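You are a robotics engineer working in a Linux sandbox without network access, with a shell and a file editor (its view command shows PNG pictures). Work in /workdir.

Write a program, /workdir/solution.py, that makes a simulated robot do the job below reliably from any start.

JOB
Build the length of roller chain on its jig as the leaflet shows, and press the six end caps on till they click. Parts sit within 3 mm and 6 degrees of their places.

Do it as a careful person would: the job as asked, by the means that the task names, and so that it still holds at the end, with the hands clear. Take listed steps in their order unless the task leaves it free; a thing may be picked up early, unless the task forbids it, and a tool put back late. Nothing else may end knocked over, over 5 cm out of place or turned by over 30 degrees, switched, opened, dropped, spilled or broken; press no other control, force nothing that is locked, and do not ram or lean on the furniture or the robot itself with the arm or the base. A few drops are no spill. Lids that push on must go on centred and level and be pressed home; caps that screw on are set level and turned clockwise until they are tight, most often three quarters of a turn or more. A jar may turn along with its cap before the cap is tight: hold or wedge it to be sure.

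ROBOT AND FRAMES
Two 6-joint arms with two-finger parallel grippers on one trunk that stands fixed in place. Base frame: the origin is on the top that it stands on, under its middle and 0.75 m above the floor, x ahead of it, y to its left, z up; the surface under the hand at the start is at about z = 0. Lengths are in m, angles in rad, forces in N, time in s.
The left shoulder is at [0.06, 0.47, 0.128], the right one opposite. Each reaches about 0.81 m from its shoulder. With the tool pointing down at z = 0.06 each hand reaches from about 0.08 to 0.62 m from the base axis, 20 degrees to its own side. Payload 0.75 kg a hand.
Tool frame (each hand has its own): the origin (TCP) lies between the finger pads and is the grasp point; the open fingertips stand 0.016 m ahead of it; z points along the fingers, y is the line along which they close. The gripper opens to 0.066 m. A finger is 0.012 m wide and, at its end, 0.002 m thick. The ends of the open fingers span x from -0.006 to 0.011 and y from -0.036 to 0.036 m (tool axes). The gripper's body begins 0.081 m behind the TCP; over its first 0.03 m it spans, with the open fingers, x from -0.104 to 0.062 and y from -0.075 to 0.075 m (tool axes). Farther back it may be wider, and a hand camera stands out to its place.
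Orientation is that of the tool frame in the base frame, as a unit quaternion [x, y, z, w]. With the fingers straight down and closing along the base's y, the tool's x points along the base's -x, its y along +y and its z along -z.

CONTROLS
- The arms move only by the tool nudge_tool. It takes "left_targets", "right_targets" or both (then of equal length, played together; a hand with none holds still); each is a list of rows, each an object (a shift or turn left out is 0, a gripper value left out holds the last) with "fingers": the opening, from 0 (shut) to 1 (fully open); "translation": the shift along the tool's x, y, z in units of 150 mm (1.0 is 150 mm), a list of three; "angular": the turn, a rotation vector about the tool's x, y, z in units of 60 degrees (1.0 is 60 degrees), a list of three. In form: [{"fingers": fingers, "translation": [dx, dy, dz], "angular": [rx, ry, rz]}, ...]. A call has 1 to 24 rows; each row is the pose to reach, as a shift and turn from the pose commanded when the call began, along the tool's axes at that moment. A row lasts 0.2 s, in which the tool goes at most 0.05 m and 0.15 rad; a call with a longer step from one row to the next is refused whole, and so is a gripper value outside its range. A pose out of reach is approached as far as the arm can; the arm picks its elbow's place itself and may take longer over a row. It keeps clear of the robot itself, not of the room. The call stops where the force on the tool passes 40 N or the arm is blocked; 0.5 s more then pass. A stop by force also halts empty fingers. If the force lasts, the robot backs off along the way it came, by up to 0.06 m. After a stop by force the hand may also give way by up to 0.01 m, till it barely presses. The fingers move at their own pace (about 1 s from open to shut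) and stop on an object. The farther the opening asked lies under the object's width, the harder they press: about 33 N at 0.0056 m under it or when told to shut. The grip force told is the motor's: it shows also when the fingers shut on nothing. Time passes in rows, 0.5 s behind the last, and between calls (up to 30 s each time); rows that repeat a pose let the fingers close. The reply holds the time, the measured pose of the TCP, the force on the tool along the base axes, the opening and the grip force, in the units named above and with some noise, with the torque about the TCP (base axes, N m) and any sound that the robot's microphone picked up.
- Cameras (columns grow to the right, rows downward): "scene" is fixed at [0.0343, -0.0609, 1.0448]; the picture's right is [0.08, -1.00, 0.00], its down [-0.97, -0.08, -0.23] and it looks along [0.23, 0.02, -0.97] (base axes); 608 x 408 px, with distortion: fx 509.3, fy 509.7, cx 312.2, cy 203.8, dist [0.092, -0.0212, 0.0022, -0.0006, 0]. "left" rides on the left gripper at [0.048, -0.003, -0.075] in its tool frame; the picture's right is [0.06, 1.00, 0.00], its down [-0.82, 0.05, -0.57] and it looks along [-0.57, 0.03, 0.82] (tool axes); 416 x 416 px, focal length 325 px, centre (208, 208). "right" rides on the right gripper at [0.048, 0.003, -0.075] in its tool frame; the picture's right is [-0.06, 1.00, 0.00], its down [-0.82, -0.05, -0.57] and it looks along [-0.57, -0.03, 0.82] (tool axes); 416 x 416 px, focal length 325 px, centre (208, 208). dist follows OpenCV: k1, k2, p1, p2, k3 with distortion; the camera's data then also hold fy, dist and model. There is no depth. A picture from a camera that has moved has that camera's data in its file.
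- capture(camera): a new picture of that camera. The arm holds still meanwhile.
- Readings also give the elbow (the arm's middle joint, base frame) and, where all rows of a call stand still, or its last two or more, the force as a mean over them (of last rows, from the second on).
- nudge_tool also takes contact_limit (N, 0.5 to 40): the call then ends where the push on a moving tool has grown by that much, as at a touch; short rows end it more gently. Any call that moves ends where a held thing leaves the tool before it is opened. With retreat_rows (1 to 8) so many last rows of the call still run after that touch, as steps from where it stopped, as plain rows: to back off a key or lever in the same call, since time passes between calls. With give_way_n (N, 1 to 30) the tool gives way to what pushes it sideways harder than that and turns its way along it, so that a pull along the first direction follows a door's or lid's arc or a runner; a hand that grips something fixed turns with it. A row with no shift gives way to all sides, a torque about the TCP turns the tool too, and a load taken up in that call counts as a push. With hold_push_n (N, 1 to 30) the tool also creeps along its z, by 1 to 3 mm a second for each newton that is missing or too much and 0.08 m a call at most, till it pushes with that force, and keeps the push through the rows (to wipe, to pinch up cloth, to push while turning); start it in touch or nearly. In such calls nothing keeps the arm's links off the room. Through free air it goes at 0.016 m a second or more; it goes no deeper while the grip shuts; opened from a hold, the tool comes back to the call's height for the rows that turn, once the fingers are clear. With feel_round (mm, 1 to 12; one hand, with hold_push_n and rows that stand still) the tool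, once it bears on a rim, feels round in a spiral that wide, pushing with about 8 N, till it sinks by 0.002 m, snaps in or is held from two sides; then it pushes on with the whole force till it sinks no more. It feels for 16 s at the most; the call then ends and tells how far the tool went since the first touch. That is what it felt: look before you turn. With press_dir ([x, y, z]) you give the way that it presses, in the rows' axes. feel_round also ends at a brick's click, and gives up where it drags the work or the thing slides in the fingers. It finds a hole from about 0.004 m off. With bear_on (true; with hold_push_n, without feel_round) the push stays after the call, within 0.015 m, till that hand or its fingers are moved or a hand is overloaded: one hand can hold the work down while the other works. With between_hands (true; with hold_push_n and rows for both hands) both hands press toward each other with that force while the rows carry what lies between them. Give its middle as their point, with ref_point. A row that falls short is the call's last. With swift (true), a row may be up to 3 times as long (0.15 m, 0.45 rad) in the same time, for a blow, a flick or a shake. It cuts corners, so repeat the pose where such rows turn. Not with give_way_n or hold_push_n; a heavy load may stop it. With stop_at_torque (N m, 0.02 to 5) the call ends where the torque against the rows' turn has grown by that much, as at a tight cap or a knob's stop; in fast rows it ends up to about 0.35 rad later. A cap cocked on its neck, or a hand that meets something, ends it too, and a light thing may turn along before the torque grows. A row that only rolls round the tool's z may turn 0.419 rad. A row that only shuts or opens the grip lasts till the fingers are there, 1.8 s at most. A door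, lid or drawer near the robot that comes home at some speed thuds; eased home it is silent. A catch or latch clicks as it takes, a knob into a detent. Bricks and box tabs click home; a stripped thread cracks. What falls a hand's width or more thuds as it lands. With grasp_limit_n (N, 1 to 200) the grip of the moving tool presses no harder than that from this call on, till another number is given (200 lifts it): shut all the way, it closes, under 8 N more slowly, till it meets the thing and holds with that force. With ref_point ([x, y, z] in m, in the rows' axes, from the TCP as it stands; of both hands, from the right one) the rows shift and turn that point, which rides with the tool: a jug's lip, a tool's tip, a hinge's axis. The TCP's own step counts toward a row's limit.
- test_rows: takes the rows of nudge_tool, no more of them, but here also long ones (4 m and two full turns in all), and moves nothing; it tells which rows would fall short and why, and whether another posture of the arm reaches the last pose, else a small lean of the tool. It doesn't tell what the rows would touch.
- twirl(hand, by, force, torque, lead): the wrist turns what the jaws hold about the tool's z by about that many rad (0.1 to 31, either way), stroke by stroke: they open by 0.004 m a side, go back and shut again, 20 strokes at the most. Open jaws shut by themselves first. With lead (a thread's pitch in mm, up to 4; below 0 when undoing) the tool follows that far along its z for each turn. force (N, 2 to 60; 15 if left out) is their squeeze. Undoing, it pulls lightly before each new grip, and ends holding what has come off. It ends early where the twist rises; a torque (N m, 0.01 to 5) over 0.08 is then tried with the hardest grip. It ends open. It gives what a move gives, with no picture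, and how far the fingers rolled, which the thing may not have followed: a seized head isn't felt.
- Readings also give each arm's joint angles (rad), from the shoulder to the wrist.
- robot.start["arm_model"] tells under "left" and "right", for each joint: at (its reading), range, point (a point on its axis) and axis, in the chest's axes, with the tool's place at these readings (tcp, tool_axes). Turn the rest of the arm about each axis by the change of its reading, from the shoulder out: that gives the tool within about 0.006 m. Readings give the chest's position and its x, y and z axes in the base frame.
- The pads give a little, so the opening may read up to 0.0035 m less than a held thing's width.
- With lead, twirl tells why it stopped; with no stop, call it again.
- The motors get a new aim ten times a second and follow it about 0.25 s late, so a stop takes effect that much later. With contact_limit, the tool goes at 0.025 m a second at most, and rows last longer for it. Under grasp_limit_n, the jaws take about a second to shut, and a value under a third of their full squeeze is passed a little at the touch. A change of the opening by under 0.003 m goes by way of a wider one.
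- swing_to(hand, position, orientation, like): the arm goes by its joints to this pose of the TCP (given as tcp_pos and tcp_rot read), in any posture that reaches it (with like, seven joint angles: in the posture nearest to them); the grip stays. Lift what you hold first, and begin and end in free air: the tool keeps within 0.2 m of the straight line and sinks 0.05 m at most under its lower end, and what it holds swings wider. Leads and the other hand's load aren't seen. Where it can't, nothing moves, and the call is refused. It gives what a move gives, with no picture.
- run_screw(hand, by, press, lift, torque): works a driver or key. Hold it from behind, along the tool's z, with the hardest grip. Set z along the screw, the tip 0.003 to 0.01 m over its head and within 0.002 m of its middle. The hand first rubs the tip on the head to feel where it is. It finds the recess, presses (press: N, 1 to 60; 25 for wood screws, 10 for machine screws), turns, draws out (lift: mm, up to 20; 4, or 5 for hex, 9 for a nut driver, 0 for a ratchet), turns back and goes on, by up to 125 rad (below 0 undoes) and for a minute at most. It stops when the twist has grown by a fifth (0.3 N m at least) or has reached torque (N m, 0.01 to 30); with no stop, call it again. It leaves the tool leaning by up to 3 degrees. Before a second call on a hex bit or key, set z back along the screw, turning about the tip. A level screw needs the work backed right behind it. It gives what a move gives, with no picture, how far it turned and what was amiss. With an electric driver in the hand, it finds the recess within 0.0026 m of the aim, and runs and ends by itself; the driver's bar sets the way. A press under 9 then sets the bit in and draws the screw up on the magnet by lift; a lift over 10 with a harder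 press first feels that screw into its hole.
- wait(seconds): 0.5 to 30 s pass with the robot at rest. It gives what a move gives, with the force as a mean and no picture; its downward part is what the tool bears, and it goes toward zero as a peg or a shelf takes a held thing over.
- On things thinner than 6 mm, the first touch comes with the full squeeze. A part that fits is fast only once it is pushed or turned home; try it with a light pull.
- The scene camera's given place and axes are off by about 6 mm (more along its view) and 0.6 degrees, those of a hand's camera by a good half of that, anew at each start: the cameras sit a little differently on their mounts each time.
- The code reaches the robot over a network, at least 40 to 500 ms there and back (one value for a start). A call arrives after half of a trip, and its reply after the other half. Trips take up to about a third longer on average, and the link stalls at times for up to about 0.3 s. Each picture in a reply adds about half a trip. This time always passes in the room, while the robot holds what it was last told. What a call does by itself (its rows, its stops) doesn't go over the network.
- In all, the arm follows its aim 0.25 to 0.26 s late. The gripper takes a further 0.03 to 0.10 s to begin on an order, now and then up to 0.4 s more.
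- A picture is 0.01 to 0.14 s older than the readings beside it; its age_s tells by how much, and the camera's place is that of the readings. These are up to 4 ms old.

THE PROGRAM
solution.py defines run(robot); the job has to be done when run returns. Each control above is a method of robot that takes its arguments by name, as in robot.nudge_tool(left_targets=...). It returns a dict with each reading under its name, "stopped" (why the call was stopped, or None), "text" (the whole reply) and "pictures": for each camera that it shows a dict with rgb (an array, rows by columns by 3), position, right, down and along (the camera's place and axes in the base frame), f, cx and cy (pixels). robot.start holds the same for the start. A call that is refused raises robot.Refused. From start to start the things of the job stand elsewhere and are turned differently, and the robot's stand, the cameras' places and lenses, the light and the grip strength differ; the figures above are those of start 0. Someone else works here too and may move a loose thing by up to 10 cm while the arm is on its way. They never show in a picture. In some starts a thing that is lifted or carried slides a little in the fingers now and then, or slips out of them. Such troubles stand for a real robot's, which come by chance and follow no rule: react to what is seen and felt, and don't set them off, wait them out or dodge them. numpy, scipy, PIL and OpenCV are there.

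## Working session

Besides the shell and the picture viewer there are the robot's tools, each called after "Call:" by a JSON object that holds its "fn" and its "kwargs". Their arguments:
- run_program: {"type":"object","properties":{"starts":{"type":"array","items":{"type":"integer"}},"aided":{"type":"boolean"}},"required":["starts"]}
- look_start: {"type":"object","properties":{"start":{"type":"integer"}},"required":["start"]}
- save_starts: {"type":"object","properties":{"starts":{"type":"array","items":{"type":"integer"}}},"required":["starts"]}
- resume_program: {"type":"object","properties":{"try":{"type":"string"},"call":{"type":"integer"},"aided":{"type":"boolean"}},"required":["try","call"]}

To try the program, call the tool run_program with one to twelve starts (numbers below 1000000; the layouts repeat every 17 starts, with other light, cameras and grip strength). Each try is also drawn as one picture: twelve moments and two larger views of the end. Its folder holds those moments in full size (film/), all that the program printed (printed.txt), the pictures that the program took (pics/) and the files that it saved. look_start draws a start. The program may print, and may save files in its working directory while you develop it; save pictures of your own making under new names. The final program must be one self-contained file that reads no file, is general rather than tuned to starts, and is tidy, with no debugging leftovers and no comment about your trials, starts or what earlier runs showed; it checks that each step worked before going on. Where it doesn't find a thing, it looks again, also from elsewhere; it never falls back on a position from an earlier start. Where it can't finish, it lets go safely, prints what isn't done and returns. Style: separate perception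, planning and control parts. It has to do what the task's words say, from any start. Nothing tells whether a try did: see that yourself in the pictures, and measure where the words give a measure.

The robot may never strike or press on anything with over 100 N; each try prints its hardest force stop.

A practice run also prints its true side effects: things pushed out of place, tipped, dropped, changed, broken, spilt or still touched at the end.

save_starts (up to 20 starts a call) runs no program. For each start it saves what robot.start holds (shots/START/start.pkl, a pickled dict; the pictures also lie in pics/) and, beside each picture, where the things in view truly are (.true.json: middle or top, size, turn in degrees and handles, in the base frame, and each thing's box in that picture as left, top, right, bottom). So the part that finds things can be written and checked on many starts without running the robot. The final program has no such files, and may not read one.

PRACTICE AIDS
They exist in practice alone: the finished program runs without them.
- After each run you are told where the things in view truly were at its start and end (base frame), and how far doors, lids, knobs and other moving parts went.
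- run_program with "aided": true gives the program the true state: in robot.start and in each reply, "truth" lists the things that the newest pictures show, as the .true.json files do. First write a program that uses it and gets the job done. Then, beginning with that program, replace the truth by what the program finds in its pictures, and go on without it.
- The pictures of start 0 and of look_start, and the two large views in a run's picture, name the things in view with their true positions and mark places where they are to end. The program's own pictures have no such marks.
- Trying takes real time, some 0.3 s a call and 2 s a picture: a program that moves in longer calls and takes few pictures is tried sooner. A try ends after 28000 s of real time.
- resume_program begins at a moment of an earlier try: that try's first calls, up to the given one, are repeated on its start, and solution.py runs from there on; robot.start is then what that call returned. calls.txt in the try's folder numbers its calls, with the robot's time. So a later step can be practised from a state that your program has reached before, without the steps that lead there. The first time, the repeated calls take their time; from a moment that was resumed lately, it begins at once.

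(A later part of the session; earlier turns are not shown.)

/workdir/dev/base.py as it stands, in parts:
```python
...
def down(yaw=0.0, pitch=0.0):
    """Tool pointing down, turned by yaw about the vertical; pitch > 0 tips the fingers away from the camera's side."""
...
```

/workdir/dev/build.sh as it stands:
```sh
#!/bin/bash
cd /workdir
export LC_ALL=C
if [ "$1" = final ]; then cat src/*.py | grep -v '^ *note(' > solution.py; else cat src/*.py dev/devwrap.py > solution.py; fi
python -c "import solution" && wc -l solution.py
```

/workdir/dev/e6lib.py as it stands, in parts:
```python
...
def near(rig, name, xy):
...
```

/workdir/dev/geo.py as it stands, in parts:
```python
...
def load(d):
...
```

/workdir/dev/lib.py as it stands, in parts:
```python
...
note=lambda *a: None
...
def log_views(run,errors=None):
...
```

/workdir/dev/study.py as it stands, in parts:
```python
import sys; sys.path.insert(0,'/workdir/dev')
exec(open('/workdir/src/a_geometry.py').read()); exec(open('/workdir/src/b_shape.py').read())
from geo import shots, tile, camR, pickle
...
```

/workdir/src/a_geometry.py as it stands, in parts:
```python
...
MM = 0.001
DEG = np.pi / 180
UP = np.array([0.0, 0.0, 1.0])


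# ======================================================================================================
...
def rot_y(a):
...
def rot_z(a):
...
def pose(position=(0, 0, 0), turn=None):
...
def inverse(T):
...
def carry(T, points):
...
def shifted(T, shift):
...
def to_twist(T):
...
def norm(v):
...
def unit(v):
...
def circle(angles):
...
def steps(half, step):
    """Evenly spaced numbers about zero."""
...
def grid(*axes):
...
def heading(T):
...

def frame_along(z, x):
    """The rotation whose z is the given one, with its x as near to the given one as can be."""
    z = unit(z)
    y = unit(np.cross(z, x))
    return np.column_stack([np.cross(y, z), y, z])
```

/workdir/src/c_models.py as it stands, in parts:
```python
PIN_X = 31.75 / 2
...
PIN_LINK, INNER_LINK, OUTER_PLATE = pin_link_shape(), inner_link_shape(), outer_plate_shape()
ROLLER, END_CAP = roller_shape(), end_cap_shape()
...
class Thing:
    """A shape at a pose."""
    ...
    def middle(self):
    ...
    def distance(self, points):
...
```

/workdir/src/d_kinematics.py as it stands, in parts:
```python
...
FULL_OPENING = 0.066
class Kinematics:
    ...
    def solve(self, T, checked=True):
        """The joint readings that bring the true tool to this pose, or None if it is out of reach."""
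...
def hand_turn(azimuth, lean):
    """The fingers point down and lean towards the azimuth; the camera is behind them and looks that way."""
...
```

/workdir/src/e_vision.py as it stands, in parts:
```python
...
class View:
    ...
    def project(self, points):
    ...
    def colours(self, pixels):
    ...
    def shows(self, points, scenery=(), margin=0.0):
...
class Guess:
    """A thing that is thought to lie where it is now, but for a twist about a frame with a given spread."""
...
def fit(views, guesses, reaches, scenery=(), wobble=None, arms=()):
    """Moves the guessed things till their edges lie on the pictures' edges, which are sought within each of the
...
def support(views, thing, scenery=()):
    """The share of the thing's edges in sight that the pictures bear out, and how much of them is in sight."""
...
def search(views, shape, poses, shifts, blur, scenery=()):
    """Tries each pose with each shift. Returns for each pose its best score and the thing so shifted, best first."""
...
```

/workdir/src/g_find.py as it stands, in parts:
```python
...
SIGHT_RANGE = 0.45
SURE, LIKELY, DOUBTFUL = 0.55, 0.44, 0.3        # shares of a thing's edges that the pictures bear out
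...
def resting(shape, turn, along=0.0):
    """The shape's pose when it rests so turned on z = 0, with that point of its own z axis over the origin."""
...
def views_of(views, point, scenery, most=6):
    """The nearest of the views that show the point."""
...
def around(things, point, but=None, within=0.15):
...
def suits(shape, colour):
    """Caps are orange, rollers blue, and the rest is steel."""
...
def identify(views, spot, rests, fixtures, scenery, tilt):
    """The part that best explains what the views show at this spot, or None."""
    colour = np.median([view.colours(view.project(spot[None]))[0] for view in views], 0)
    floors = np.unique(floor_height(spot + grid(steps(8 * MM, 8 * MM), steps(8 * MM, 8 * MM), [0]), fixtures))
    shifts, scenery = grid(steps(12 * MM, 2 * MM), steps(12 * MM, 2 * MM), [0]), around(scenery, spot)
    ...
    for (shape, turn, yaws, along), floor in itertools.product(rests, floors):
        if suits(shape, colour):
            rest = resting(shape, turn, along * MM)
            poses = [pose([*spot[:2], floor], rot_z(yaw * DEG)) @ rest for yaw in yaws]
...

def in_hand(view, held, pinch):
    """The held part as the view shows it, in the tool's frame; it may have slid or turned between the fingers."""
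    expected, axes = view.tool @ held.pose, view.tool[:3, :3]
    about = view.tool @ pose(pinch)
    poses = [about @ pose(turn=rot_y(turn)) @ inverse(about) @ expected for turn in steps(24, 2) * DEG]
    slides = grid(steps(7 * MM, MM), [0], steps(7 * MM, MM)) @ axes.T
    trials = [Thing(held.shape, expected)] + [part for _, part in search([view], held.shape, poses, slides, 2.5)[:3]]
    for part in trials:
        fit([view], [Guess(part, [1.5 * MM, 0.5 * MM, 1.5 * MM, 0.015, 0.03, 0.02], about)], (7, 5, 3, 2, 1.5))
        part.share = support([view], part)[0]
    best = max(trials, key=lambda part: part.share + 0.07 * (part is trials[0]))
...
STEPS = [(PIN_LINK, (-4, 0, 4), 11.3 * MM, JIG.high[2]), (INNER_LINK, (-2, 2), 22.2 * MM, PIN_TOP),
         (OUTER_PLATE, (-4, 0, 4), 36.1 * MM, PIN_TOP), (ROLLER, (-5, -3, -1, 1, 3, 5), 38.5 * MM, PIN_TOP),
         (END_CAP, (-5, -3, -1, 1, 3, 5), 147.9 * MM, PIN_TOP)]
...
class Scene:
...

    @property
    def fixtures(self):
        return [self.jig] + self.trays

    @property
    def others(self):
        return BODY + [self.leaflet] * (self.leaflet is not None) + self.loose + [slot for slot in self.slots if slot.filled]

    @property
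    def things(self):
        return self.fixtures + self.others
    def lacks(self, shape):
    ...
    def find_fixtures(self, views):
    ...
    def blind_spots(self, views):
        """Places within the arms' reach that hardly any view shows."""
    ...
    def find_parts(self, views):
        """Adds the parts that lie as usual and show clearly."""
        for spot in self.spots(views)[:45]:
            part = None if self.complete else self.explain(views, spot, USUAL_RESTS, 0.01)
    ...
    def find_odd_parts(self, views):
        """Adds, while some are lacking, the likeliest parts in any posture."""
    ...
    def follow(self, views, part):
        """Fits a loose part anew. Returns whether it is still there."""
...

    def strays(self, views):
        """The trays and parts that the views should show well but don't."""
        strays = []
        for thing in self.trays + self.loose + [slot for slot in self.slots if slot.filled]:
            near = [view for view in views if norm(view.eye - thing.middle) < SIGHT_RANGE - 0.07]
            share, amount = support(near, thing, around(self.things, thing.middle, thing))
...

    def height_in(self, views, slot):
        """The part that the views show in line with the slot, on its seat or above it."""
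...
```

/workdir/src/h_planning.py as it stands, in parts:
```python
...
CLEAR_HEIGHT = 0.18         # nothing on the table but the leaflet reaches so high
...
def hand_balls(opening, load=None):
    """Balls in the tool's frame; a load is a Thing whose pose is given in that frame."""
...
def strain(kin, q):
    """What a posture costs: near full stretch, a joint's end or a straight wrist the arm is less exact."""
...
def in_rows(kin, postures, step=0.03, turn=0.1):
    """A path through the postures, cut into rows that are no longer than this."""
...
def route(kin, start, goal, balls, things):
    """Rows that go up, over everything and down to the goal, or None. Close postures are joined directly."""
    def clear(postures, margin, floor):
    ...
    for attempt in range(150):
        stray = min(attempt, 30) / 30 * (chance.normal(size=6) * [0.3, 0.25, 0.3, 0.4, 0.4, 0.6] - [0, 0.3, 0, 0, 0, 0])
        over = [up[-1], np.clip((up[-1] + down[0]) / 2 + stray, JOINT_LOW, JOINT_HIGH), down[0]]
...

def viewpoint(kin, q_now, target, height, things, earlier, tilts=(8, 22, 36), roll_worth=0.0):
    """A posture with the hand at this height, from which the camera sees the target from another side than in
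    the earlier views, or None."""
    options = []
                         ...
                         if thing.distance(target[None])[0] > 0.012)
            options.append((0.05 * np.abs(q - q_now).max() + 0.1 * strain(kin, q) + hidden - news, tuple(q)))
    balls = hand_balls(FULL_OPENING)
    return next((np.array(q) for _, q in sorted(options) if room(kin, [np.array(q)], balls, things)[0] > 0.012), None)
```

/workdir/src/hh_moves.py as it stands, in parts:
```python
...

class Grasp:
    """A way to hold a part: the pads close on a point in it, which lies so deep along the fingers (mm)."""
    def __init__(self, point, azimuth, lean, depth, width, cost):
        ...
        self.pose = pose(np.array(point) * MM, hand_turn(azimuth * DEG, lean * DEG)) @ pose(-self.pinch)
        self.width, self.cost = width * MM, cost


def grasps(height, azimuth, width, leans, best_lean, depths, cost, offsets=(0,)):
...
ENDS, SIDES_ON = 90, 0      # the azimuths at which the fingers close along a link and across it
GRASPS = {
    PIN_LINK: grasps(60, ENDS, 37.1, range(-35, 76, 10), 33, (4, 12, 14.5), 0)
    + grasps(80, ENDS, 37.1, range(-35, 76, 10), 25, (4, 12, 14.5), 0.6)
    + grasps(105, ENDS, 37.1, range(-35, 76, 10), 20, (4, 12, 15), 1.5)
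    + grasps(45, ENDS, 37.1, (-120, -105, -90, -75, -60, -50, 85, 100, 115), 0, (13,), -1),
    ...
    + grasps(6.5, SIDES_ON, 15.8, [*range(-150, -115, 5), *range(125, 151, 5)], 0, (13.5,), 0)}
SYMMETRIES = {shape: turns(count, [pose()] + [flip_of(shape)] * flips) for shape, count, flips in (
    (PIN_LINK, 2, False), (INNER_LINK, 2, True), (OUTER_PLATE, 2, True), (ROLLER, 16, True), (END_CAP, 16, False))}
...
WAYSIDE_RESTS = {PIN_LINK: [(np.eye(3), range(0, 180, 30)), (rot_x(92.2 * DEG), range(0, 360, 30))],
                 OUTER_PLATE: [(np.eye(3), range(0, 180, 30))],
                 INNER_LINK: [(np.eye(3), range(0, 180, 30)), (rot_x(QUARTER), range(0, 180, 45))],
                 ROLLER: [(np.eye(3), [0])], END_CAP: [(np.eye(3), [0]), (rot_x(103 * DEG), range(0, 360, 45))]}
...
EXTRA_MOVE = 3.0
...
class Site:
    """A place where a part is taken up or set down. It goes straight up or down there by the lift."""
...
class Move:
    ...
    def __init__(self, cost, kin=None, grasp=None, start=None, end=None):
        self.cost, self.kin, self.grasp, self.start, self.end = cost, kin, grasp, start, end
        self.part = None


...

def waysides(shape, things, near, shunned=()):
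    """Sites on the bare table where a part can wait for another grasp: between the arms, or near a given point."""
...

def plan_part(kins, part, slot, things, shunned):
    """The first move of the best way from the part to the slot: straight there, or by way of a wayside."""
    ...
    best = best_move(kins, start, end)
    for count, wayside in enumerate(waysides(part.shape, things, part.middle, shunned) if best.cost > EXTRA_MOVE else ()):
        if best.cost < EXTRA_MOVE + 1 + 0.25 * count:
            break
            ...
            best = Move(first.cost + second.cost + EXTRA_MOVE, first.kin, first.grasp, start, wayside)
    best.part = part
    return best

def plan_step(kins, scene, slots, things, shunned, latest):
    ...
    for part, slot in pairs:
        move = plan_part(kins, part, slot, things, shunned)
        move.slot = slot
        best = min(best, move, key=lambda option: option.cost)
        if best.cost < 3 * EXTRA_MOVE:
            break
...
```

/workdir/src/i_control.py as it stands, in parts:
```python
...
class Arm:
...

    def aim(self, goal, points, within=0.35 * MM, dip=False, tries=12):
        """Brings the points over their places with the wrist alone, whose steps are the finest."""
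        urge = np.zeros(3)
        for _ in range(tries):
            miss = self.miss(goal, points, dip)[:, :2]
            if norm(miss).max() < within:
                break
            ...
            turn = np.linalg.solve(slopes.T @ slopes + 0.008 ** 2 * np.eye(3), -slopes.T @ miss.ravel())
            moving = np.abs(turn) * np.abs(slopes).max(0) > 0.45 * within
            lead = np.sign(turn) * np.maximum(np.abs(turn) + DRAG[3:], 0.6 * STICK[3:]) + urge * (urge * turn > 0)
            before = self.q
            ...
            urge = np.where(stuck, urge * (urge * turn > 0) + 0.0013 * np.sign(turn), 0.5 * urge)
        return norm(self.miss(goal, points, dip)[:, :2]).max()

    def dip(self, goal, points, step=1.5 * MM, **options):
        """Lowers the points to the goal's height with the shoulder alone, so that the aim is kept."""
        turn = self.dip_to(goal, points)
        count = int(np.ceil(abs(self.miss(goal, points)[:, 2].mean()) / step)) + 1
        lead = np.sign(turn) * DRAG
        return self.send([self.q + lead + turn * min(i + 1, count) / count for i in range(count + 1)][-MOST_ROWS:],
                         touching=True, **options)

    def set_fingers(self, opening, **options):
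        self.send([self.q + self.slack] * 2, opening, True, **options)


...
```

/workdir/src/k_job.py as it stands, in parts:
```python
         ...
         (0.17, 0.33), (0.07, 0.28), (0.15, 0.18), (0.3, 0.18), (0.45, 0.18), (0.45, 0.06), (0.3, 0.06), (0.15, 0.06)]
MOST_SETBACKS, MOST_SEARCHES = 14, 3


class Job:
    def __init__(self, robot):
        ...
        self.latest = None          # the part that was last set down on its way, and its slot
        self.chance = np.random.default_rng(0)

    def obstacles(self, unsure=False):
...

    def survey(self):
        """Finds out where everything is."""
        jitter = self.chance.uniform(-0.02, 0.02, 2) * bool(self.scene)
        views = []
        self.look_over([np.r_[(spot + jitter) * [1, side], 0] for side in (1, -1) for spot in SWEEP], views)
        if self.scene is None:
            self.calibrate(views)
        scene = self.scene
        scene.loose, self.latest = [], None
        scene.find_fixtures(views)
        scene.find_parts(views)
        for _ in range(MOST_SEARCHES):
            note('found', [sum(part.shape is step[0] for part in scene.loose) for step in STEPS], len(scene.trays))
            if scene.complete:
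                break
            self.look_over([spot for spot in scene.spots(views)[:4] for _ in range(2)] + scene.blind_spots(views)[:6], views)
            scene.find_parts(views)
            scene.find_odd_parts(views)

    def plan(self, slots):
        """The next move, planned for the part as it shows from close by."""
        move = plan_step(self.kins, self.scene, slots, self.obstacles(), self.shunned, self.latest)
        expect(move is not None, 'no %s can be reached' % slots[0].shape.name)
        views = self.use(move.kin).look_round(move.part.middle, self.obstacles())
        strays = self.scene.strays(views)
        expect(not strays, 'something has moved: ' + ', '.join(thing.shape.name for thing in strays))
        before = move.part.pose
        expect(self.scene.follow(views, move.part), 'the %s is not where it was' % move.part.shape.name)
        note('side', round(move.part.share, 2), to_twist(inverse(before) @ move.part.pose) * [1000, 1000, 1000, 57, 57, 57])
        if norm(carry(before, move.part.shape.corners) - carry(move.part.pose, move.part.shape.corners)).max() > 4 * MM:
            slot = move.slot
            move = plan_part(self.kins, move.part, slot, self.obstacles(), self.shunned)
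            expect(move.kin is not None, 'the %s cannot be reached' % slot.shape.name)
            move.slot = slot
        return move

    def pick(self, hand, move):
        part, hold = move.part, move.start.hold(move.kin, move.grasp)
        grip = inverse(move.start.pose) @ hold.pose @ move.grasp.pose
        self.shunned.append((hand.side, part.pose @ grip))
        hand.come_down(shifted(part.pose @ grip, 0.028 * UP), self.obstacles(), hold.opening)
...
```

```bash
cd /workdir; cp -r src /tmp/src_018; python - <<'EOF'
import re
def sub(f,a,b,count=1):
    p='src/'+f; s=open(p).read(); assert s.count(a)>=1,(f,a); open(p,'w').write(s.replace(a,b,count))

# geometry
sub('a_geometry.py','''def frame_along(z, x):
    """The rotation whose z is the given one, with its x as near to the given one as can be."""
    z = unit(z)
    y = unit(np.cross(z, x))
    return np.column_stack([np.cross(y, z), y, z])
''','''def frame_along(y, z):
    """The rotation whose y is the given one, with its z as near to the given one as can be."""
    x = unit(np.cross(y, z))
    return np.column_stack([x, y, np.cross(x, y)])
''')
sub('a_geometry.py','UP = np.array([0.0, 0.0, 1.0])\n','UP = np.array([0.0, 0.0, 1.0])\nCHANCE = np.random.default_rng(0)\n')

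# finding
sub('g_find.py','''    colour = np.median([view.colours(view.project(spot[None]))[0] for view in views], 0)
''','''    colours = [view.colours(view.project(spot[None]))[0] for view in views]
''')
sub('g_find.py','        if suits(shape, colour):\n','        if np.mean([suits(shape, colour) for colour in colours]) > 0.3:\n')
sub('g_find.py','''    about = view.tool @ pose(pinch)
    poses = [about @ pose(turn=rot_y(turn)) @ inverse(about) @ expected for turn in steps(24, 2) * DEG]
    slides = grid(steps(7 * MM, MM), [0], steps(7 * MM, MM)) @ axes.T
    trials = [Thing(held.shape, expected)] + [part for _, part in search([view], held.shape, poses, slides, 2.5)[:3]]
    for part in trials:
        fit([view], [Guess(part, [1.5 * MM, 0.5 * MM, 1.5 * MM, 0.015, 0.03, 0.02], about)], (7, 5, 3, 2, 1.5))
''','''    about = view.tool @ pose(pinch, frame_along([0, 1, 0], held.pose[:3, 2]))
    poses = [about @ pose(turn=rot_y(turn)) @ inverse(about) @ expected for turn in steps(24, 2) * DEG]
    slides = grid(steps(12 * MM, 1.2 * MM), [0], steps(12 * MM, 1.2 * MM)) @ axes.T
    trials = [Thing(held.shape, expected)] + [part for _, part in search([view], held.shape, poses, slides, 2.5)[:3]]
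    for part in trials:
        fit([view], [Guess(part, [1.5 * MM, 0.5 * MM, 1.5 * MM, 0.015, 0.03, 0.06], about)], (7, 5, 3, 2, 1.5))
''')
sub('g_find.py','''        for thing in self.trays + self.loose + [slot for slot in self.slots if slot.filled]:
''','''        for thing in self.trays + self.loose:
''')
s=open('src/g_find.py').read()
s=s[:s.index('    def height_in(')]+'''    def seat_score(self, views, slot):
        """How well the views show a part on the slot's seat; zero if they show it better farther up."""
        scenery, shifts = around(self.things, slot.middle, slot), grid(steps(MM, MM), steps(MM, MM), [0])
        heights = np.arange(-1, slot.depth / MM + 4, 1.5) * MM
        scores = np.array([search(views, slot.shape, [shifted(slot.pose, height * UP)], shifts, 0.8, scenery)[0][0]
                           for height in heights])
        seated = scores[heights < 3 * MM].max()
        note('seat', slot.name, round(seated, 2), round(scores.max(), 2), heights[scores.argmax()] * 1000)
        return seated * (scores.max() < seated + 0.08)
'''
open('src/g_find.py','w').write(s)
sub('g_find.py','''    @property
    def complete(self):
        return not any(self.lacks(step[0]) for step in STEPS)
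''','''    @property
    def complete(self):
        return not any(self.lacks(step[0]) for step in STEPS)

    @property
    def due(self):
        """The empty slots of the leaflet's first unfinished step."""
        empty = [slot for slot in self.slots if not slot.filled]
        return [slot for slot in empty if slot.shape is empty[0].shape]
''')
sub('g_find.py','''        """Adds the parts that lie as usual and show clearly."""
        for spot''','''        """Adds the parts that lie as usual and show clearly."""
        for spot''')
sub('g_find.py','''    def strays(self, views):''','''    def forget_moved_parts(self, views):
        for part in list(self.loose):
            showing = views_of(views, part.middle, [thing for thing in self.things if thing is not part])
            if not (showing and self.follow(showing, part) and part.share > SURE):
                self.loose.remove(part)

    def strays(self, views):''')

# planning
sub('h_planning.py','''    chance = np.random.default_rng(0)
''','')
sub('h_planning.py','chance.normal','CHANCE.normal')
sub('h_planning.py','''def viewpoint(kin, q_now, target, height, things, earlier, tilts=(8, 22, 36), roll_worth=0.0):
    """A posture with the hand at this height, from which the camera sees the target from another side than in
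    the earlier views, or None."""''','''def viewpoint(kin, q_now, target, height, things, earlier, tilts=(8, 22, 36), roll_worth=0.0, across=(0, 0, 0)):
    """A posture with the hand at this height, from which the camera sees the target from another side than in
    the earlier views and as much across the given direction as it can, or None."""''')
sub('h_planning.py','''            options.append((0.05 * np.abs(q - q_now).max() + 0.1 * strain(kin, q) + hidden - news, tuple(q)))
''','''            options.append((0.05 * np.abs(q - q_now).max() + 0.1 * strain(kin, q) + 2 * (sight @ across) ** 2 + hidden - news
                            + 0.04 * CHANCE.random(), tuple(q)))
''')

sub('hh_moves.py','''        self.width, self.cost = width * MM, cost
''','''        self.width, self.at_tips = width * MM, depth > 15.5
        x, _, z = inverse(self.pose)[:3, 3] - EYE_IN_TOOL
        self.cost = cost + min(max(7 - np.arctan2(-x, z) / DEG, 0) / 4, 1.5) ** 2       # the feet should be in sight
''')
sub('hh_moves.py','''class Grasp:''','''EYE_IN_TOOL = np.array([48, 0, -75]) * MM


class Grasp:''')
sub('hh_moves.py','''    PIN_LINK: grasps(60, ENDS, 37.1, range(-35, 76, 10), 33, (4, 12, 14.5), 0)
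''','''    PIN_LINK: grasps(60, ENDS, 37.1, range(-35, 76, 10), 33, (4, 12, 14.5), 0)
    + grasps(45, ENDS, 37.1, range(35, 76, 10), 40, (4, 12, 14.5), 0.2)
''')
sub('hh_moves.py','''SYMMETRIES = {''','''# How the shut fingertips may be set on a part to press it down.
PRESSES = {shape: grasps(top + 3.5, ENDS, 0, range(35, 76, 10), 45, (16.6,), 0)
           for shape, top in ((PIN_LINK, 11.1), (INNER_LINK, 14), (OUTER_PLATE, 2.2))}
PRESSES[END_CAP] = grasps(14.7, SIDES_ON, 0, (0, 10), 0, (16.6,), 0) + grasps(17, SIDES_ON, 0, (20, 35), 0, (16.6,), 1)
SYMMETRIES = {''')
s=open('src/hh_moves.py').read()
a=s.index('def waysides('); b=s.index('def plan_part(')
s=s[:a]+'''def waysides(shape, rests, things, near, shunned=()):
    """Sites on the bare table where a part can wait for another grasp: between the arms, or near a given point."""
    points = grid(np.arange(0.12, 0.45, 0.02), np.arange(-0.4, 0.41, 0.02), [0.02])
    free = np.min([thing.distance(points * [1, 1, 0] + height * UP) for thing in things for height in (0.005, 0.1)], 0)
    spots = []
    for y in (0, 0, near[1] / 4, -near[1] / 8, near[1] / 2):
        merit = np.minimum(free, 0.075) - 0.25 * np.abs(points[:, 1] - y) - 0.08 * np.abs(points[:, 0] - 0.22) \\
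            - (free < 0.04) - sum(norm(points - spot) < 0.055 for spot in spots + [near])
        spots.append(points[merit.argmax()])
    poses = [pose(spot * [1, 1, 0], rot_z(yaw * DEG)) @ resting(shape, turn, shape.middle[2])
             for turn, yaws in rests for spot in spots for yaw in yaws]
    return [Site(shape, T, things, shunned) for T in poses
            if min(thing.distance(carry(T, shape.balls[:, :3])).min() for thing in things) > 0.022]


def plan_set_down(kin, held, width, tool, things):
    """A move that sets down a part which lies thus in the fingers: squarely if it can, else as it hangs."""
    actual = Grasp((0, 0, 0), 0, 0, 0, width / MM, 0)
    actual.pose = inverse(held.pose)
    best = Move(np.inf)
    for rests in (WAYSIDE_RESTS[held.shape], [(hand_turn(0, 0) @ held.pose[:3, :3], range(0, 360, 45))]):
        for site in waysides(held.shape, rests, things, tool[:3, 3]) if best.kin is None else ():
            site.most_fall = 0.02
            if best.cost > 1 and site.least_cost(kin, actual) < best.cost and site.hold(kin, actual).cost < best.cost:
                best = Move(site.hold(kin, actual).cost, kin, actual, None, site)
    return best


def plan_press(kins, slot, things):
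    """A move of the shut fingertips down onto the slot's part."""
    site = Site(slot.shape, slot.pose, [thing for thing in things if thing is not slot], slot=slot)
    return min([Move(np.inf)] + [Move(press.cost + site.hold(kin, press).cost, kin, press, None, site)
                                 for kin in kins for press in PRESSES.get(slot.shape, ())], key=lambda move: move.cost)


'''+s[b:]
s=s.replace('''    for count, wayside in enumerate(waysides(part.shape, things, part.middle, shunned) if best.cost > EXTRA_MOVE else ()):
''','''    stops = waysides(part.shape, WAYSIDE_RESTS[part.shape], things, part.middle, shunned) if best.cost > EXTRA_MOVE else ()
    for count, wayside in enumerate(stops):
''')
open('src/hh_moves.py','w').write(s)

sub('i_control.py','''    def aim(self, goal, points, within=0.35 * MM, dip=False, tries=12):
        """Brings the points over their places with the wrist alone, whose steps are the finest."""
        urge = np.zeros(3)
        for _ in range(tries):
            miss = self.miss(goal, points, dip)[:, :2]
''','''    def aim(self, goal, points):
        """Brings the points over their places with the wrist alone, whose steps are the finest."""
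        urge = np.zeros(3)
        for within in np.linspace(0.35, 1.2, 18) * MM:
            miss = self.miss(goal, points, True)[:, :2]
''')
sub('i_control.py','''            moving = np.abs(turn) * np.abs(slopes).max(0) > 0.45 * within
''','''            moving = np.abs(turn) * np.abs(slopes).max(0) > 0.4 * within
''')
sub('i_control.py','''        return norm(self.miss(goal, points, dip)[:, :2]).max()

    def dip(self, goal, points, step=1.5 * MM, **options):''','''
    def dip(self, goal, points):''')
sub('i_control.py','''        count = int(np.ceil(abs(self.miss(goal, points)[:, 2].mean()) / step)) + 1
        lead = np.sign(turn) * DRAG
        return self.send([self.q + lead + turn * min(i + 1, count) / count for i in range(count + 1)][-MOST_ROWS:],
                         touching=True, **options)

    def set_fingers(self, opening, **options):
        self.send([self.q + self.slack] * 2, opening, True, **options)
''','''        count = min(int(abs(self.miss(goal, points)[:, 2].mean()) / (1.5 * MM)) + 2, MOST_ROWS - 1)
        lead = np.sign(turn) * DRAG
        return self.send([self.q + lead + turn * min(i + 1, count) / count for i in range(count + 1)], touching=True)

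    def relax(self):
        """Takes the motors' aims back to where the joints are, so that the hand no longer presses on anything."""
        self.send([self.q] * 2, touching=True)

    def set_fingers(self, opening):
        self.send([self.q + self.slack] * 2, opening, True)
''')
EOF
cat > src/j_hand.py <<'EOF'


# ======================================================================================================
# Control: what a hand can do
# ======================================================================================================

PARKED = np.array([0.29, 0.45, 0.3])
LOOK_HEIGHT = 0.205
PAD_GIVE = 1.2 * MM
ENTERED = 4.5 * MM          # a part that has gone down so far is past the pins' tips or the holes' chamfers
# Where to try next, beside the slot, when a part doesn't go on.
ENTRY_SHIFTS = np.vstack([np.zeros((3, 3)), 1.6 * MM * circle(np.array([0, 3, 1, 4, 2, 5]) * 60 * DEG),
                          3 * MM * circle(np.array([0, 4, 2, 6, 1, 5, 3, 7]) * 45 * DEG)])


class Setback(Exception):
    """A step didn't work out."""


def expect(condition, complaint):
    if not condition:
        raise Setback(complaint)


def feet(shape, T):
    """The points of a part that first meet the jig or the pins when it comes down to this pose."""
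    return np.array([[x * MM, 0, shape.high[2] * (T[2, 2] < -0.5)] for x in ([0] if shape.round else [PIN_X, -PIN_X])])


class Hand(Arm):
    """An arm that looks about, takes parts up and puts them down."""

    def __init__(self, rig, kinematics):
        super().__init__(rig, kinematics)
        self.held = self.grasp = None       # the part in the fingers, as a Thing in the tool's frame, and how it is held
        self.parked = False

    def rise(self):
        postures = rise(self.kin, self.q, hand_balls(self.opening, self.held), CLEAR_HEIGHT + 0.01)
        if len(postures) > 2:
            expect(self.follow(in_rows(self.kin, postures, 0.012)), 'stopped on the way up')

    def travel(self, q, things, opening=FULL_OPENING):
        self.parked = False
        self.rise()
        path = route(self.kin, self.q, q, hand_balls(self.opening if self.held else opening, self.held), things)
        expect(path is not None, 'no free way')
        expect(self.follow(path, None if self.held else opening), 'stopped on the way')

    def come_down(self, T, things, opening):
        """Travels to above this pose and goes straight down to it."""
        q = self.kin.solve(T)
        expect(q is not None, 'out of reach')
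        postures = rise(self.kin, q, hand_balls(opening, self.held), CLEAR_HEIGHT + 0.01)[::-1]
        self.travel(postures[0], things, opening)
        expect(self.follow(in_rows(self.kin, postures, 0.015)), 'stopped on the way down')

    def park(self, things):
        if not self.parked:
            self.travel(self.kin.solve(pose(PARKED * [1, -self.kin.sign, 1], hand_turn(0, 0))), things)
            self.parked = True

    def look_at(self, target, things, earlier, height=LOOK_HEIGHT, **options):
        """A list with a view of the target from a new side; empty if there is no place to look from."""
        self.rise()
        earlier = [view for view in earlier if norm(view.eye - target) < SIGHT_RANGE and view.shows(target[None])[0]]
        q = viewpoint(self.kin, self.q, target, height, things, earlier, **options)
        if q is None or route(self.kin, self.q, q, hand_balls(FULL_OPENING), things) is None:
            return []
        self.travel(q, things)
        return [self.look()]

    def look_round(self, target, things, **options):
        views = self.look_at(target, things, [], **options)
        return views + self.look_at(target, things, views, **options)

    def settle(self, goal, points, above=4 * MM, below=0.0):
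        """Comes to just above the goal, aims the points at their places and lowers them to it, or beyond."""
        expect(self.line(shifted(goal, (above + 6 * MM) * UP), 6 * MM) and self.line(shifted(goal, above * UP), 2 * MM),
               'stopped close to the goal')
        self.aim(goal, points)
        expect(self.dip(shifted(goal, -below * UP), points), 'stopped at the goal')

    def take(self, goal, grasp, shape):
        """Closes the open fingers on the part at this pose of the tool. A part that is taken with the very
        fingertips lies flat on something, and they go down till they touch that."""
        pads = grasp.pinch + np.outer([0.5, -0.5], [0, max(grasp.width, 0.03), 0])
        self.settle(goal, pads)
        miss = self.miss(goal, pads).mean(0)
        if abs(miss[2]) > 1.5 * MM or norm(miss) > 2.5 * MM:
            self.aim(goal, pads)
            self.dip(goal, pads)
        if grasp.at_tips:
            self.dip(shifted(goal, -3.5 * MM * UP), pads)
            self.relax()
        wide = self.opening
        self.set_fingers(0)
        note('take', 'miss', self.miss(goal, pads).mean(0) * 1000, 'open', self.opening * 1000)
        if abs(self.opening + PAD_GIVE - grasp.width) > 2.5 * MM:
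            self.set_fingers(wide)
            raise Setback('the fingers did not close on the %s' % shape.name)
        self.held, self.grasp = Thing(shape, inverse(grasp.pose)), grasp

    def still_holds(self):
        return self.held is not None and abs(self.opening + PAD_GIVE - self.grasp.width) < 4 * MM

    def look_at_load(self):
        """Finds how the part lies in the fingers. Returns whether the picture shows it."""
        expect(self.still_holds(), 'the %s has left the fingers' % self.held.shape.name)
        seen = in_hand(self.look(), self.held, self.grasp.pinch)
        note('in hand', round(seen.share, 2), to_twist(pose(-self.grasp.pinch) @ seen.pose @ self.grasp.pose @ pose(self.grasp.pinch)) * [1000, 1000, 1000, 57, 57, 57])
        if seen.share > DOUBTFUL:
            self.held = seen
        return seen.share > DOUBTFUL

    def check_hold(self):
        expect(self.look_at_load(), 'the %s does not show in the fingers' % self.held.shape.name)

    def goal(self, T, height=0.0):
        """The tool's pose that puts the held part so far above this pose."""
        return shifted(T, height * UP) @ inverse(self.held.pose)

    def feet(self, T):
        """The held part's feet, in the tool's frame."""
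        return carry(self.held.pose, feet(self.held.shape, T))

    def height_over(self, T):
        """How far the held part's highest foot is above where this pose has it."""
        return self.miss(self.goal(T), self.feet(T))[:, 2].max()

    def enter(self, T, depth):
        """Starts the held part on the pins, or in the holes, that begin so far above this pose."""
        for shift in ENTRY_SHIFTS:
            entry = shifted(T, shift + depth * UP)
            self.settle(self.goal(entry), self.feet(T), 3 * MM, 7 * MM)
            note('dip', self.miss(self.goal(entry), self.feet(T)) * 1000)
            if self.height_over(entry) > -ENTERED - MM:
                self.dip(self.goal(entry, -12 * MM), self.feet(T))
            self.check_hold()
            note('enter', shift[:2] * 1000, self.miss(self.goal(entry), self.feet(T)) * 1000)
            if self.height_over(entry) < -ENTERED:
                return
            self.line(shifted(self.tool, 14 * MM * UP), 4 * MM)
            self.check_hold()
        raise Setback('the %s does not go on' % self.held.shape.name)

    def slide_down(self, goal):
        """Goes down to this pose of the tool, for as long as what it bears on gives way."""
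        start = self.tool[2, 3] - goal[2, 3]
        for level in np.linspace(start, 0, max(int(np.ceil(start / 0.016)), 0) + 1)[1:]:
            free = self.line(shifted(goal, level * UP), 4 * MM, touching=True)
            if not free or self.tool[2, 3] - goal[2, 3] > level + 8 * MM:
                break
        note('slid', start * 1000, self.miss(goal, np.zeros((1, 3)))[0] * 1000)

    def press(self, goal, most):
        """Presses beyond the goal, harder each time, till a click is heard. Returns whether it was."""
        for beyond in np.arange(2 * MM, most, 3 * MM):
            if self.rig.clicks or not self.line(shifted(goal, -beyond * UP), 2 * MM, touching=True):
                break
        note('press', beyond * 1000, self.miss(goal, np.zeros((1, 3)))[0] * 1000)
        return self.rig.clicks > 0

    def release(self, opening):
        self.relax()
        self.set_fingers(opening)
        self.held = None
        self.rise()
EOF
python - <<'EOF'
s=open('/workdir/src/k_job.py').read()
s=s.replace('''MOST_SETBACKS, MOST_SEARCHES = 14, 3
''','''MOST_SETBACKS, MOST_SEARCHES, MOST_MOVES = 8, 3, 45
''')
s=s.replace('''        self.chance = np.random.default_rng(0)
''','''        self.tried = None           # the slot at which a part was last let go or lost
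        self.doubted = []           # the things that have seemed to be gone from their places
''')
a=s.index('    def survey(self):')
s=s[:a]+'''    def survey(self):
        """Finds out where everything is."""
        jitter = CHANCE.uniform(-0.02, 0.02, 2) * bool(self.scene)
        views = []
        self.look_over([np.r_[(spot + jitter) * [1, side], 0] for side in (1, -1) for spot in SWEEP], views)
        if self.scene is None:
            self.calibrate(views)
        scene = self.scene
        scene.find_fixtures(views)
        scene.forget_moved_parts(views)
        scene.find_parts(views)
        if self.tried is not None and not self.tried.filled and scene.lacks(self.tried.shape):
            self.tried.filled = self.tried.home = self.seat_score(self.tried) > SURELY_SEATED
        for _ in range(MOST_SEARCHES):
            note('found', [sum(part.shape is step[0] for part in scene.loose) for step in STEPS], len(scene.trays))
            if scene.complete:
                break
            self.look_over([spot for spot in scene.spots(views)[:4] for _ in range(2)] + scene.blind_spots(views)[:6], views)
            scene.find_parts(views)
            scene.find_odd_parts(views)

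    def plan(self, slots):
        """The next move, planned for the part as it shows from close by, and those views of it."""
        move = plan_step(self.kins, self.scene, slots, self.obstacles(), self.shunned, self.latest)
        expect(move is not None, 'no %s is found within reach' % slots[0].shape.name)
        part, slot, before = move.part, move.slot, move.part.pose
        views = self.use(move.kin).look_round(part.middle, self.obstacles(), tilts=(14, 26, 38))
        strays = [thing for thing in self.scene.strays(views) if thing not in self.doubted]
        self.doubted += strays
        expect(not strays, 'something has moved: ' + ', '.join(thing.shape.name for thing in strays))
        expect(views and self.scene.follow(views, part), 'the %s is not where it was' % part.shape.name)
        note('side', round(part.share, 2), to_twist(inverse(before) @ part.pose) * [1000, 1000, 1000, 57, 57, 57])
        if norm(carry(before, part.shape.corners) - carry(part.pose, part.shape.corners)).max() > 4 * MM:
            move = plan_part(self.kins, part, slot, self.obstacles(), self.shunned)
            expect(move.kin is not None, 'the %s cannot be reached' % part.shape.name)
        return move, views

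    def pick(self, hand, move, views):
        part, hold = move.part, move.start.hold(move.kin, move.grasp)
        grip = inverse(move.start.pose) @ hold.pose @ move.grasp.pose
        self.shunned.append((hand.side, part.pose @ grip))
        hand.come_down(shifted(part.pose @ grip, 0.028 * UP), self.obstacles(), hold.opening)
        close, before = hand.look(), part.pose
        self.scene.follow(views + [close], part)
        share, amount = support([close], part, self.scene.things)
        note('close', round(part.share, 2), round(share, 2), int(amount), to_twist(inverse(before) @ part.pose) * [1000, 1000, 1000, 57, 57, 57])
        expect(share > DOUBTFUL or amount < 15, 'the %s is not where it was' % part.shape.name)
        hand.take(part.pose @ grip, move.grasp, part.shape)
        self.scene.loose.remove(part)
        expect(hand.line(shifted(hand.tool, 0.028 * UP), 4 * MM), 'stopped while lifting')
        self.shunned.pop()

    def bring(self, hand, move):
        """Brings the held part over the move's end. Returns the hold there, as the part now lies in the fingers."""
        hold = move.end.hold(move.kin, move.grasp)
        hand.come_down(hand.goal(hold.pose, move.end.lift), self.obstacles(), hand.opening)
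        expect(hand.look_at_load() or move.end.slot is None, 'the %s does not show in the fingers' % hand.held.shape.name)
        hold = move.end.try_hold(hand.kin, hold.pose, inverse(hand.held.pose), hold.opening, 2 * MM)
        expect(hold.pose is not None, 'the %s lies badly in the fingers' % hand.held.shape.name)
        return hold

    def set_down(self, hand, move):
        hold = self.bring(hand, move)
        hand.settle(hand.goal(hold.pose, hold.short), hand.feet(hold.pose), below=1.5 * MM)
        part = Thing(hand.held.shape, hold.pose)
        self.scene.loose.append(part)
        hand.release(hold.opening)
        return part

    def insert(self, hand, move):
        slot = self.tried = move.slot
        self.shunned.append((hand.side, hand.goal(move.end.hold(move.kin, move.grasp).pose)))
        hold = self.bring(hand, move)
        self.rig.clicks = 0
        hand.enter(hold.pose, slot.depth)
        self.shunned.pop()
        slot.filled = True
        if slot.shape is END_CAP:
            slot.home = hand.press(hand.goal(hold.pose), 15 * MM)
        else:
            hand.slide_down(hand.goal(hold.pose, hold.short or -1.5 * MM))
        hand.release(hold.opening)

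    def seat_score(self, slot):
        """Looks from two sides how well a part shows on the slot's seat."""
        hands = sorted(self.hands, key=lambda hand: hand.parked)
        views = self.use(hands[0].kin).look_round(slot.middle, self.obstacles(), tilts=(38, 50), across=slot.pose[:3, 0])
        return self.scene.seat_score(views, slot)

    def press_home(self, slot):
        move = plan_press(self.kins, slot, self.obstacles())
        if move.kin is not None:
            hand, hold = self.use(move.kin), move.end.hold(move.kin, move.grasp)
            seated = hold.pose @ move.grasp.pose
            note('PRESS', slot.name, hand.side, round(move.cost, 1), hold.short * 1000)
            hand.come_down(shifted(seated, move.end.lift * UP), self.obstacles(), 0.0)
            self.rig.clicks = 0
            hand.settle(shifted(seated, (slot.depth + 2 * MM) * UP), move.grasp.pinch[None])
            hand.slide_down(shifted(seated, (hold.short or -4 * MM) * UP))
            if slot.shape is END_CAP:
                slot.home = hand.press(seated, 24 * MM)
            hand.release(0.0)

    def check(self, slot):
        """Sees that the part in the slot is on its seat, and that a cap has clicked; presses on it if not."""
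        for pressed in range(3):
            score = self.seat_score(slot)
            if score > SEATED and (slot.home or slot.shape is not END_CAP):
                slot.home = True
                return
            if pressed < 2:
                self.press_home(slot)
        slot.filled, slot.home = score > SEATED, False
        expect(slot.filled, '%s is not in its place' % slot.name)

    def fill(self, slots):
        move, views = self.plan(slots)
        hand = self.use(move.kin)
        note('MOVE', move.slot.name, hand.side, round(move.cost, 1), move.part.middle * 1000, 'slot' if move.end.slot else move.end.pose[:3, 3] * 1000, 'w', move.grasp.width * 1000, 'lean', round(np.arccos(-move.grasp.pose[2, 2]) / DEG), 'at', carry(move.grasp.pose, move.grasp.pinch) * 1000, 'deep', move.grasp.pinch[2] * 1000)
        self.pick(hand, move, views)
        if move.end.slot is None:
            self.latest = self.set_down(hand, move), move.slot
        else:
            self.insert(hand, move)

    def recover(self):
        """Gets the hands empty and clear."""
        for hand in self.hands:
            hand.relax()
            if hand.still_holds():
                hand.rise()
                move = plan_set_down(hand.kin, hand.held, hand.grasp.width, hand.tool, self.obstacles())
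                expect(move.kin is not None, 'no place to set the %s down' % hand.held.shape.name)
                self.set_down(hand, move)
            hand.held = None
            hand.rise()

    def build(self):
        self.survey()
        for _ in range(MOST_MOVES):
            if self.tried is not None and self.tried.filled:
                self.check(self.tried)
            self.tried = None
            if not self.scene.due:
                break
            self.fill(self.scene.due)

    def finish(self):
        self.recover()
        for hand in self.hands:
            hand.park(self.obstacles())

    def attempt(self, *actions):
        """Takes the actions in turn. Returns whether all of them worked out."""
        try:
            for action in actions:
                action()
            return True
        except (Setback, self.robot.Refused) as setback:
            print('Setback:', setback)
            note('SETBACK', setback)
            return False

    def run(self):
        any(self.attempt(self.recover, self.build) for _ in range(MOST_SETBACKS))
        any(self.attempt(self.finish) for _ in range(3))
        undone = [slot.name for slot in self.scene.slots if not slot.home] if self.scene else ['the whole chain']
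        print('Not done: ' + ', '.join(undone) if undone else 'The chain is built.')


def run(robot):
    Job(robot).run()
'''
s=s.replace("self.tried.filled = self.tried.home = self.seat_score","self.tried.filled = self.seat_score")
s=s.replace('MOST_SETBACKS, MOST_SEARCHES, MOST_MOVES = 8, 3, 45\n','MOST_SETBACKS, MOST_SEARCHES, MOST_MOVES = 8, 3, 45\nSEATED, SURELY_SEATED = 0.17, 0.3\n')
open('/workdir/src/k_job.py','w').write(s)
s=open('/workdir/src/hh_moves.py').read()
s=s.replace("        self.part = None\n","        self.part = self.slot = None\n").replace("    best.part = part\n","    best.part, best.slot = part, slot\n")
s=s.replace('''        move = plan_part(kins, part, slot, things, shunned)
        move.slot = slot
        best = min(best, move, key=lambda option: option.cost)
''','''        best = min(best, plan_part(kins, part, slot, things, shunned), key=lambda move: move.cost)
''')
open('/workdir/src/hh_moves.py','w').write(s)
EOF
dev/build.sh; cat dev/v1.py dev/w1.py; cat dev/x2.py
```

```text
2030 solution.py
from lib import *
for n in map(int,sys.argv[1:]):
    kins,V,truth,F=survey2(n); t0=time.time()
    sc=Scene(F[0]); sc.find_fixtures(V[:30]); sc.find_parts(V)
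    print(n,[sum(p.shape is s[0] for p in sc.loose) for s in STEPS],'%.0fs'%(time.time()-t0),[(p.shape.name,np.round(p.middle*1000).tolist(),round(np.arccos(p.pose[2,2])/DEG),round(float(p.share),2)) for p in sc.loose if p.pose[2,2]<0.995 or p.share<0.55])
    pickle.dump(({s:(k.errors,k.given_mount) for s,k in kins.items()},sc.jig.pose,[(t.shape.name,t.pose) for t in sc.trays+[sc.leaflet]],[(t.shape.name,t.pose) for t in sc.loose]),open(f'/tmp/scene_{n}.pkl','wb'))
from lib import *
SH={s.name:s for s in (PIN_LINK,INNER_LINK,OUTER_PLATE,ROLLER,END_CAP,PLATE_TRAY,ROLLER_TRAY,LEAFLET)}
def load_scene(n):
    ks,J,F,Lo=pickle.load(open(f'/tmp/scene_{n}.pkl','rb'))
    kins=[Kinematics(s) for s in SIDES]
    for k in kins: k.errors,k.given_mount=ks[k.side]
    sc=Scene(Thing(JIG,J)); sc.trays=[Thing(SH[a],T) for a,T in F if a!='leaflet']; sc.leaflet=[Thing(SH[a],T) for a,T in F if a=='leaflet'][0]
    sc.loose=[Thing(SH[a],T) for a,T in Lo]
    return kins,sc
if __name__=='__main__':
  for n in map(int,sys.argv[1:]):
    kins,sc=load_scene(n); print('==',n,n%17,sc.jig.pose[:2,3]); T0=time.time()
    latest=None
    for shape,*_ in STEPS:
        for tries in range(20):
            slots=[s for s in sc.slots if s.shape is shape and not s.filled]
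            if not slots or not any(p.shape is shape for p in sc.loose): break
            t0=time.time(); m=plan_step(kins,sc,slots,sc.things,[],latest)
            if m is None: print(shape.name,'NO PLAN %.1fs'%(time.time()-t0),[np.round(p.middle*1000) for p in sc.loose if p.shape is shape],[s.name for s in slots]); break
            a,b=m.start.hold(m.kin,m.grasp),m.end.hold(m.kin,m.grasp)
            ta,tb=a.pose@m.grasp.pose,b.pose@m.grasp.pose
            if m.cost>float(os.environ.get('C',0)) or time.time()-t0>3: print('%-13s %-5s cost %.1f (g%.1f a%.1f b%.1f) from %s to %s lean %.0f/%.0f w %.0f d %.0f short %.0f  %.1fs'%(m.slot.name,m.kin.side,m.cost,m.grasp.cost,a.cost,b.cost,np.round(m.part.middle*1000),'slot' if m.end.slot else np.round(m.end.pose[:3,3]*1000),np.arccos(-ta[2,2])/DEG,np.arccos(-tb[2,2])/DEG,m.grasp.width*1000,m.grasp.pinch[2]*1000,b.short*1000,time.time()-t0))
            if m.end.slot: sc.loose.remove(m.part); m.slot.filled=True; latest=None
            else: m.part.pose=b.pose; latest=(m.part,m.slot)
    print('%.0fs'%(time.time()-T0))
from lib import *
err,J=pickle.load(open('/tmp/c10.pkl','rb'))
kins,V,truth=log_views('018_start10',err); V={v.n:v for v in V}; jig=Thing(JIG,J)
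ims=[]
for n in (146,192,476,516,532,550):
    v=V[n]; t=min([t for t in v.truth if t['name']=='pin link'],key=lambda t:norm(np.array(t['centre'])-v.tool[:3,3]))
    g=Grasp((0,0,60),90,45 if n>150 else 35,4,37.1,0); h=in_hand(v,Thing(PIN_LINK,inverse(g.pose)),g.pinch); w=Thing(PIN_LINK,v.tool@h.pose)
    print(n,{k:t[k] for k in ('centre','yaw','tilt','foot_top_z')},w.middle*1000,heading(w.pose)/DEG,w.pose[:2,2]/DEG,h.share)
    ims.append(draw(v,[w,jig],2,crop=(w.pose[:3,3],440)))
tile(ims,3)
```

```bash
cd /workdir/dev; cat > y2.py <<'EOF'
from lib import *
np.set_printoptions(precision=1)
SH={s.name:s for s in (PIN_LINK,INNER_LINK,OUTER_PLATE,ROLLER,END_CAP)}
for run in sys.argv[1:]:
    E,err,J=pickle.load(open(f'/tmp/hands_{run}.pkl','rb')); kins,V,truth=log_views(run,err); V={v.n:v for v in V}
    for e in E:
        if e['kind']!='hand' or not e['first']: continue
        v=V[e['n']]; sh=SH[e['shape']]; t0=time.time()
        h=in_hand(v,Thing(sh,e['before']),e['grasp'][1]); w=Thing(sh,v.tool@h.pose); o=Thing(sh,v.tool@e['held'])
        ts=[t for t in v.truth or [] if t['name']==sh.name]
        t=min(ts,key=lambda t:norm(np.array(t['centre'])-w.middle)) if ts else None
        yaw=lambda T:(heading(T)/DEG+90)%180-90
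        print(e['n'],sh.name,'share %.2f old %.2f'%(h.share,e['share']),'yaw %.1f old %.1f'%(yaw(w.pose),yaw(o.pose)),'true',t and ((t['yaw']+90)%180-90,t.get('tilt')),'tilt %.1f'%(np.arccos(abs(w.pose[2,2]))/DEG),(w.middle-o.middle)*1000,t and (w.middle-t['centre'])*1000,'%.1fs'%(time.time()-t0))
EOF
python y2.py 018_start10 018_start115
```

```text
133 pin link share 0.84 old 0.84 yaw -89.8 old -89.8 true (-90.0, 0) tilt 0.5 [ 0. -0.  0.] [-3.8 -2.   0.5] 0.2s
178 pin link share 0.76 old 0.57 yaw 83.2 old 89.9 true (84.0, 1) tilt 0.5 [-2.2  0.1 -1.3] [-3.2 -1.3  1.3] 0.2s
464 pin link share 0.87 old 0.87 yaw 89.1 old 89.2 true (89.0, 1) tilt 1.1 [-0.1  0.  -0. ] [-2.7 -1.2  1. ] 0.2s
510 pin link share 0.87 old 0.82 yaw 85.1 old 89.2 true (85.0, 0) tilt 0.4 [-0.3  0.2 -0. ] [-3.2 -0.9  1.5] 0.2s
921 pin link share 0.85 old 0.84 yaw -88.3 old -88.5 true (-88.0, 1) tilt 1.1 [ 0.1 -0.  -0. ] [-3.1 -1.4  0.9] 0.2s
957 inner link share 0.64 old 0.65 yaw 89.5 old 89.6 true (-90.0, 1) tilt 1.3 [ 0.  0. -0.] [-3.4 -1.8  0.6] 0.3s
1015 inner link share 0.81 old 0.81 yaw -89.4 old -89.4 true (-90.0, 1) tilt 0.4 [-0.  0.  0.] [-2.5 -1.1  0.9] 0.2s
1295 inner link share 0.81 old 0.82 yaw 88.9 old 89.5 true (-90.0, 1) tilt 1.9 [ 0.  0. -0.] [-2.2 -2.3  0.4] 0.3s
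1345 outer plate share 0.61 old 0.61 yaw 89.8 old 89.8 true (-90.0, 4) tilt 3.5 [-0.   0.1  0. ] [-3.6 -2.1  0.4] 0.2s
1391 outer plate share 0.81 old 0.81 yaw -89.9 old -89.9 true (-90.0, 0) tilt 0.8 [-0.  0. -0.] [-4.5 -1.6  0.9] 0.2s
140 pin link share 0.75 old 0.73 yaw -88.6 old -88.7 true (-89.0, 1) tilt 1.1 [ 0.  -0.  -0.1] [3.3 2.3 0.7] 0.2s
185 pin link share 0.78 old 0.77 yaw -89.7 old -89.7 true (-90.0, 1) tilt 1.0 [ 0. -0.  0.] [2.9 2.5 2.3] 0.2s
223 pin link share 0.66 old 0.67 yaw 90.0 old -89.9 true (89.0, 1) tilt 2.9 [-0.4  0.1  0.2] [2.  3.1 7.7] 0.2s
288 inner link share 0.74 old 0.74 yaw -88.2 old -88.9 true (-90.0, 1) tilt 0.8 [-0.1 -0.   0. ] [3.9 1.6 1.3] 0.2s
354 inner link share 0.77 old 0.77 yaw -89.4 old -89.4 true (-90.0, 1) tilt 0.6 [0. 0. 0.] [4.1 2.2 1.2] 0.2s
416 outer plate share 0.85 old 0.85 yaw -89.4 old -89.4 true (-90.0, 0) tilt 0.5 [ 0. -0.  0.] [3.2 2.9 0.9] 0.1s
469 outer plate share 0.81 old 0.81 yaw -89.7 old -89.7 true (-90.0, 1) tilt 0.4 [-0. -0. -0.] [3.8 3.  0.8] 0.2s
508 outer plate share 0.78 old 0.78 yaw -89.9 old -89.9 true (-90.0, 2) tilt 0.7 [-0. -0. -0.] [3.4 1.4 1.1] 0.1s
560 roller share 0.86 old 0.87 yaw 89.6 old 89.8 true None tilt 0.6 [ 0. -0. -0.] None 0.1s
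605 roller share 0.66 old 0.66 yaw 68.2 old 68.0 true None tilt 0.6 [-0. -0.  0.] None 0.1s
645 roller share 0.66 old 0.66 yaw 67.8 old 67.8 true None tilt 1.5 [ 0.  -0.   0.1] None 0.1s
698 roller share 0.66 old 0.66 yaw 67.9 old 67.9 true None tilt 1.5 [-0.  -0.   0.1] None 0.2s
745 roller share 0.81 old 0.80 yaw -89.3 old -89.6 true None tilt 1.5 [-0.  -0.3 -0.8] None 0.2s
796 roller share 0.78 old 0.78 yaw -89.6 old -89.6 true None tilt 2.1 [0. 0. 0.] None 0.1s
833 end cap share 0.78 old 0.79 yaw 23.2 old 23.2 true (7.0, 1) tilt 0.9 [ 0.  0. -0.] [2.6 2.3 2.4] 0.1s
871 end cap share 0.73 old 0.73 yaw -89.9 old -89.9 true (6.0, 0) tilt 1.2 [-0.  0.  0.] [  5.9 -30.8  25.6] 0.1s
940 end cap share 0.73 old 0.73 yaw -89.7 old -89.6 true (-86.0, 2) tilt 1.6 [-0. -0. -0.] [3.9 2.8 1.8] 0.1s
971 end cap share 0.78 old 0.78 yaw -89.8 old -89.8 true (-86.0, 0) tilt 0.5 [-0.   0.   0.1] [  5.2 -31.7  33.9] 0.1s
1016 end cap share 0.77 old 0.77 yaw -89.7 old -89.7 true (-86.0, 0) tilt 0.4 [-0.  0. -0.] [  4.6 -63.5  31.6] 0.1s
1064 end cap share 0.80 old 0.79 yaw -89.8 old -89.7 true (-86.0, 0) tilt 0.8 [-0.  0.  0.] [  4.1 -94.3  30.8] 0.1s
```

```bash
cd /workdir/dev; sed -i 's/sc.find_parts(V)$/sc.find_parts(V); c0=len(sc.loose); sc.find_odd_parts(V)/; s/print(n,\[sum/print(n,c0,[sum/' v1.py; (python v1.py 102 103 104 105 106 107 108 109 110 > /tmp/v1a.txt 2>&1 &) ; python v1.py 111 112 113 114 115 116 117 118 > /tmp/v1b.txt 2>&1; sleep 20; cat /tmp/v1a.txt /tmp/v1b.txt
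```

```text
111 19 [3, 2, 2, 6, 6] 40s []
112 20 [3, 2, 3, 6, 6] 18s []
113 17 [3, 2, 2, 6, 6] 89s [('inner link', [391.0, 219.0, 14.0], 20, 0.64)]
114 19 [3, 2, 3, 6, 6] 36s [('outer plate', [171.0, 137.0, 25.0], 1, 0.53)]
115 20 [3, 2, 3, 6, 6] 25s []
116 19 [3, 2, 3, 6, 6] 57s [('pin link', [381.0, 128.0, 74.0], 0, 0.55)]
117 20 [3, 2, 3, 6, 6] 29s []
118 20 [3, 2, 3, 6, 6] 26s []
```

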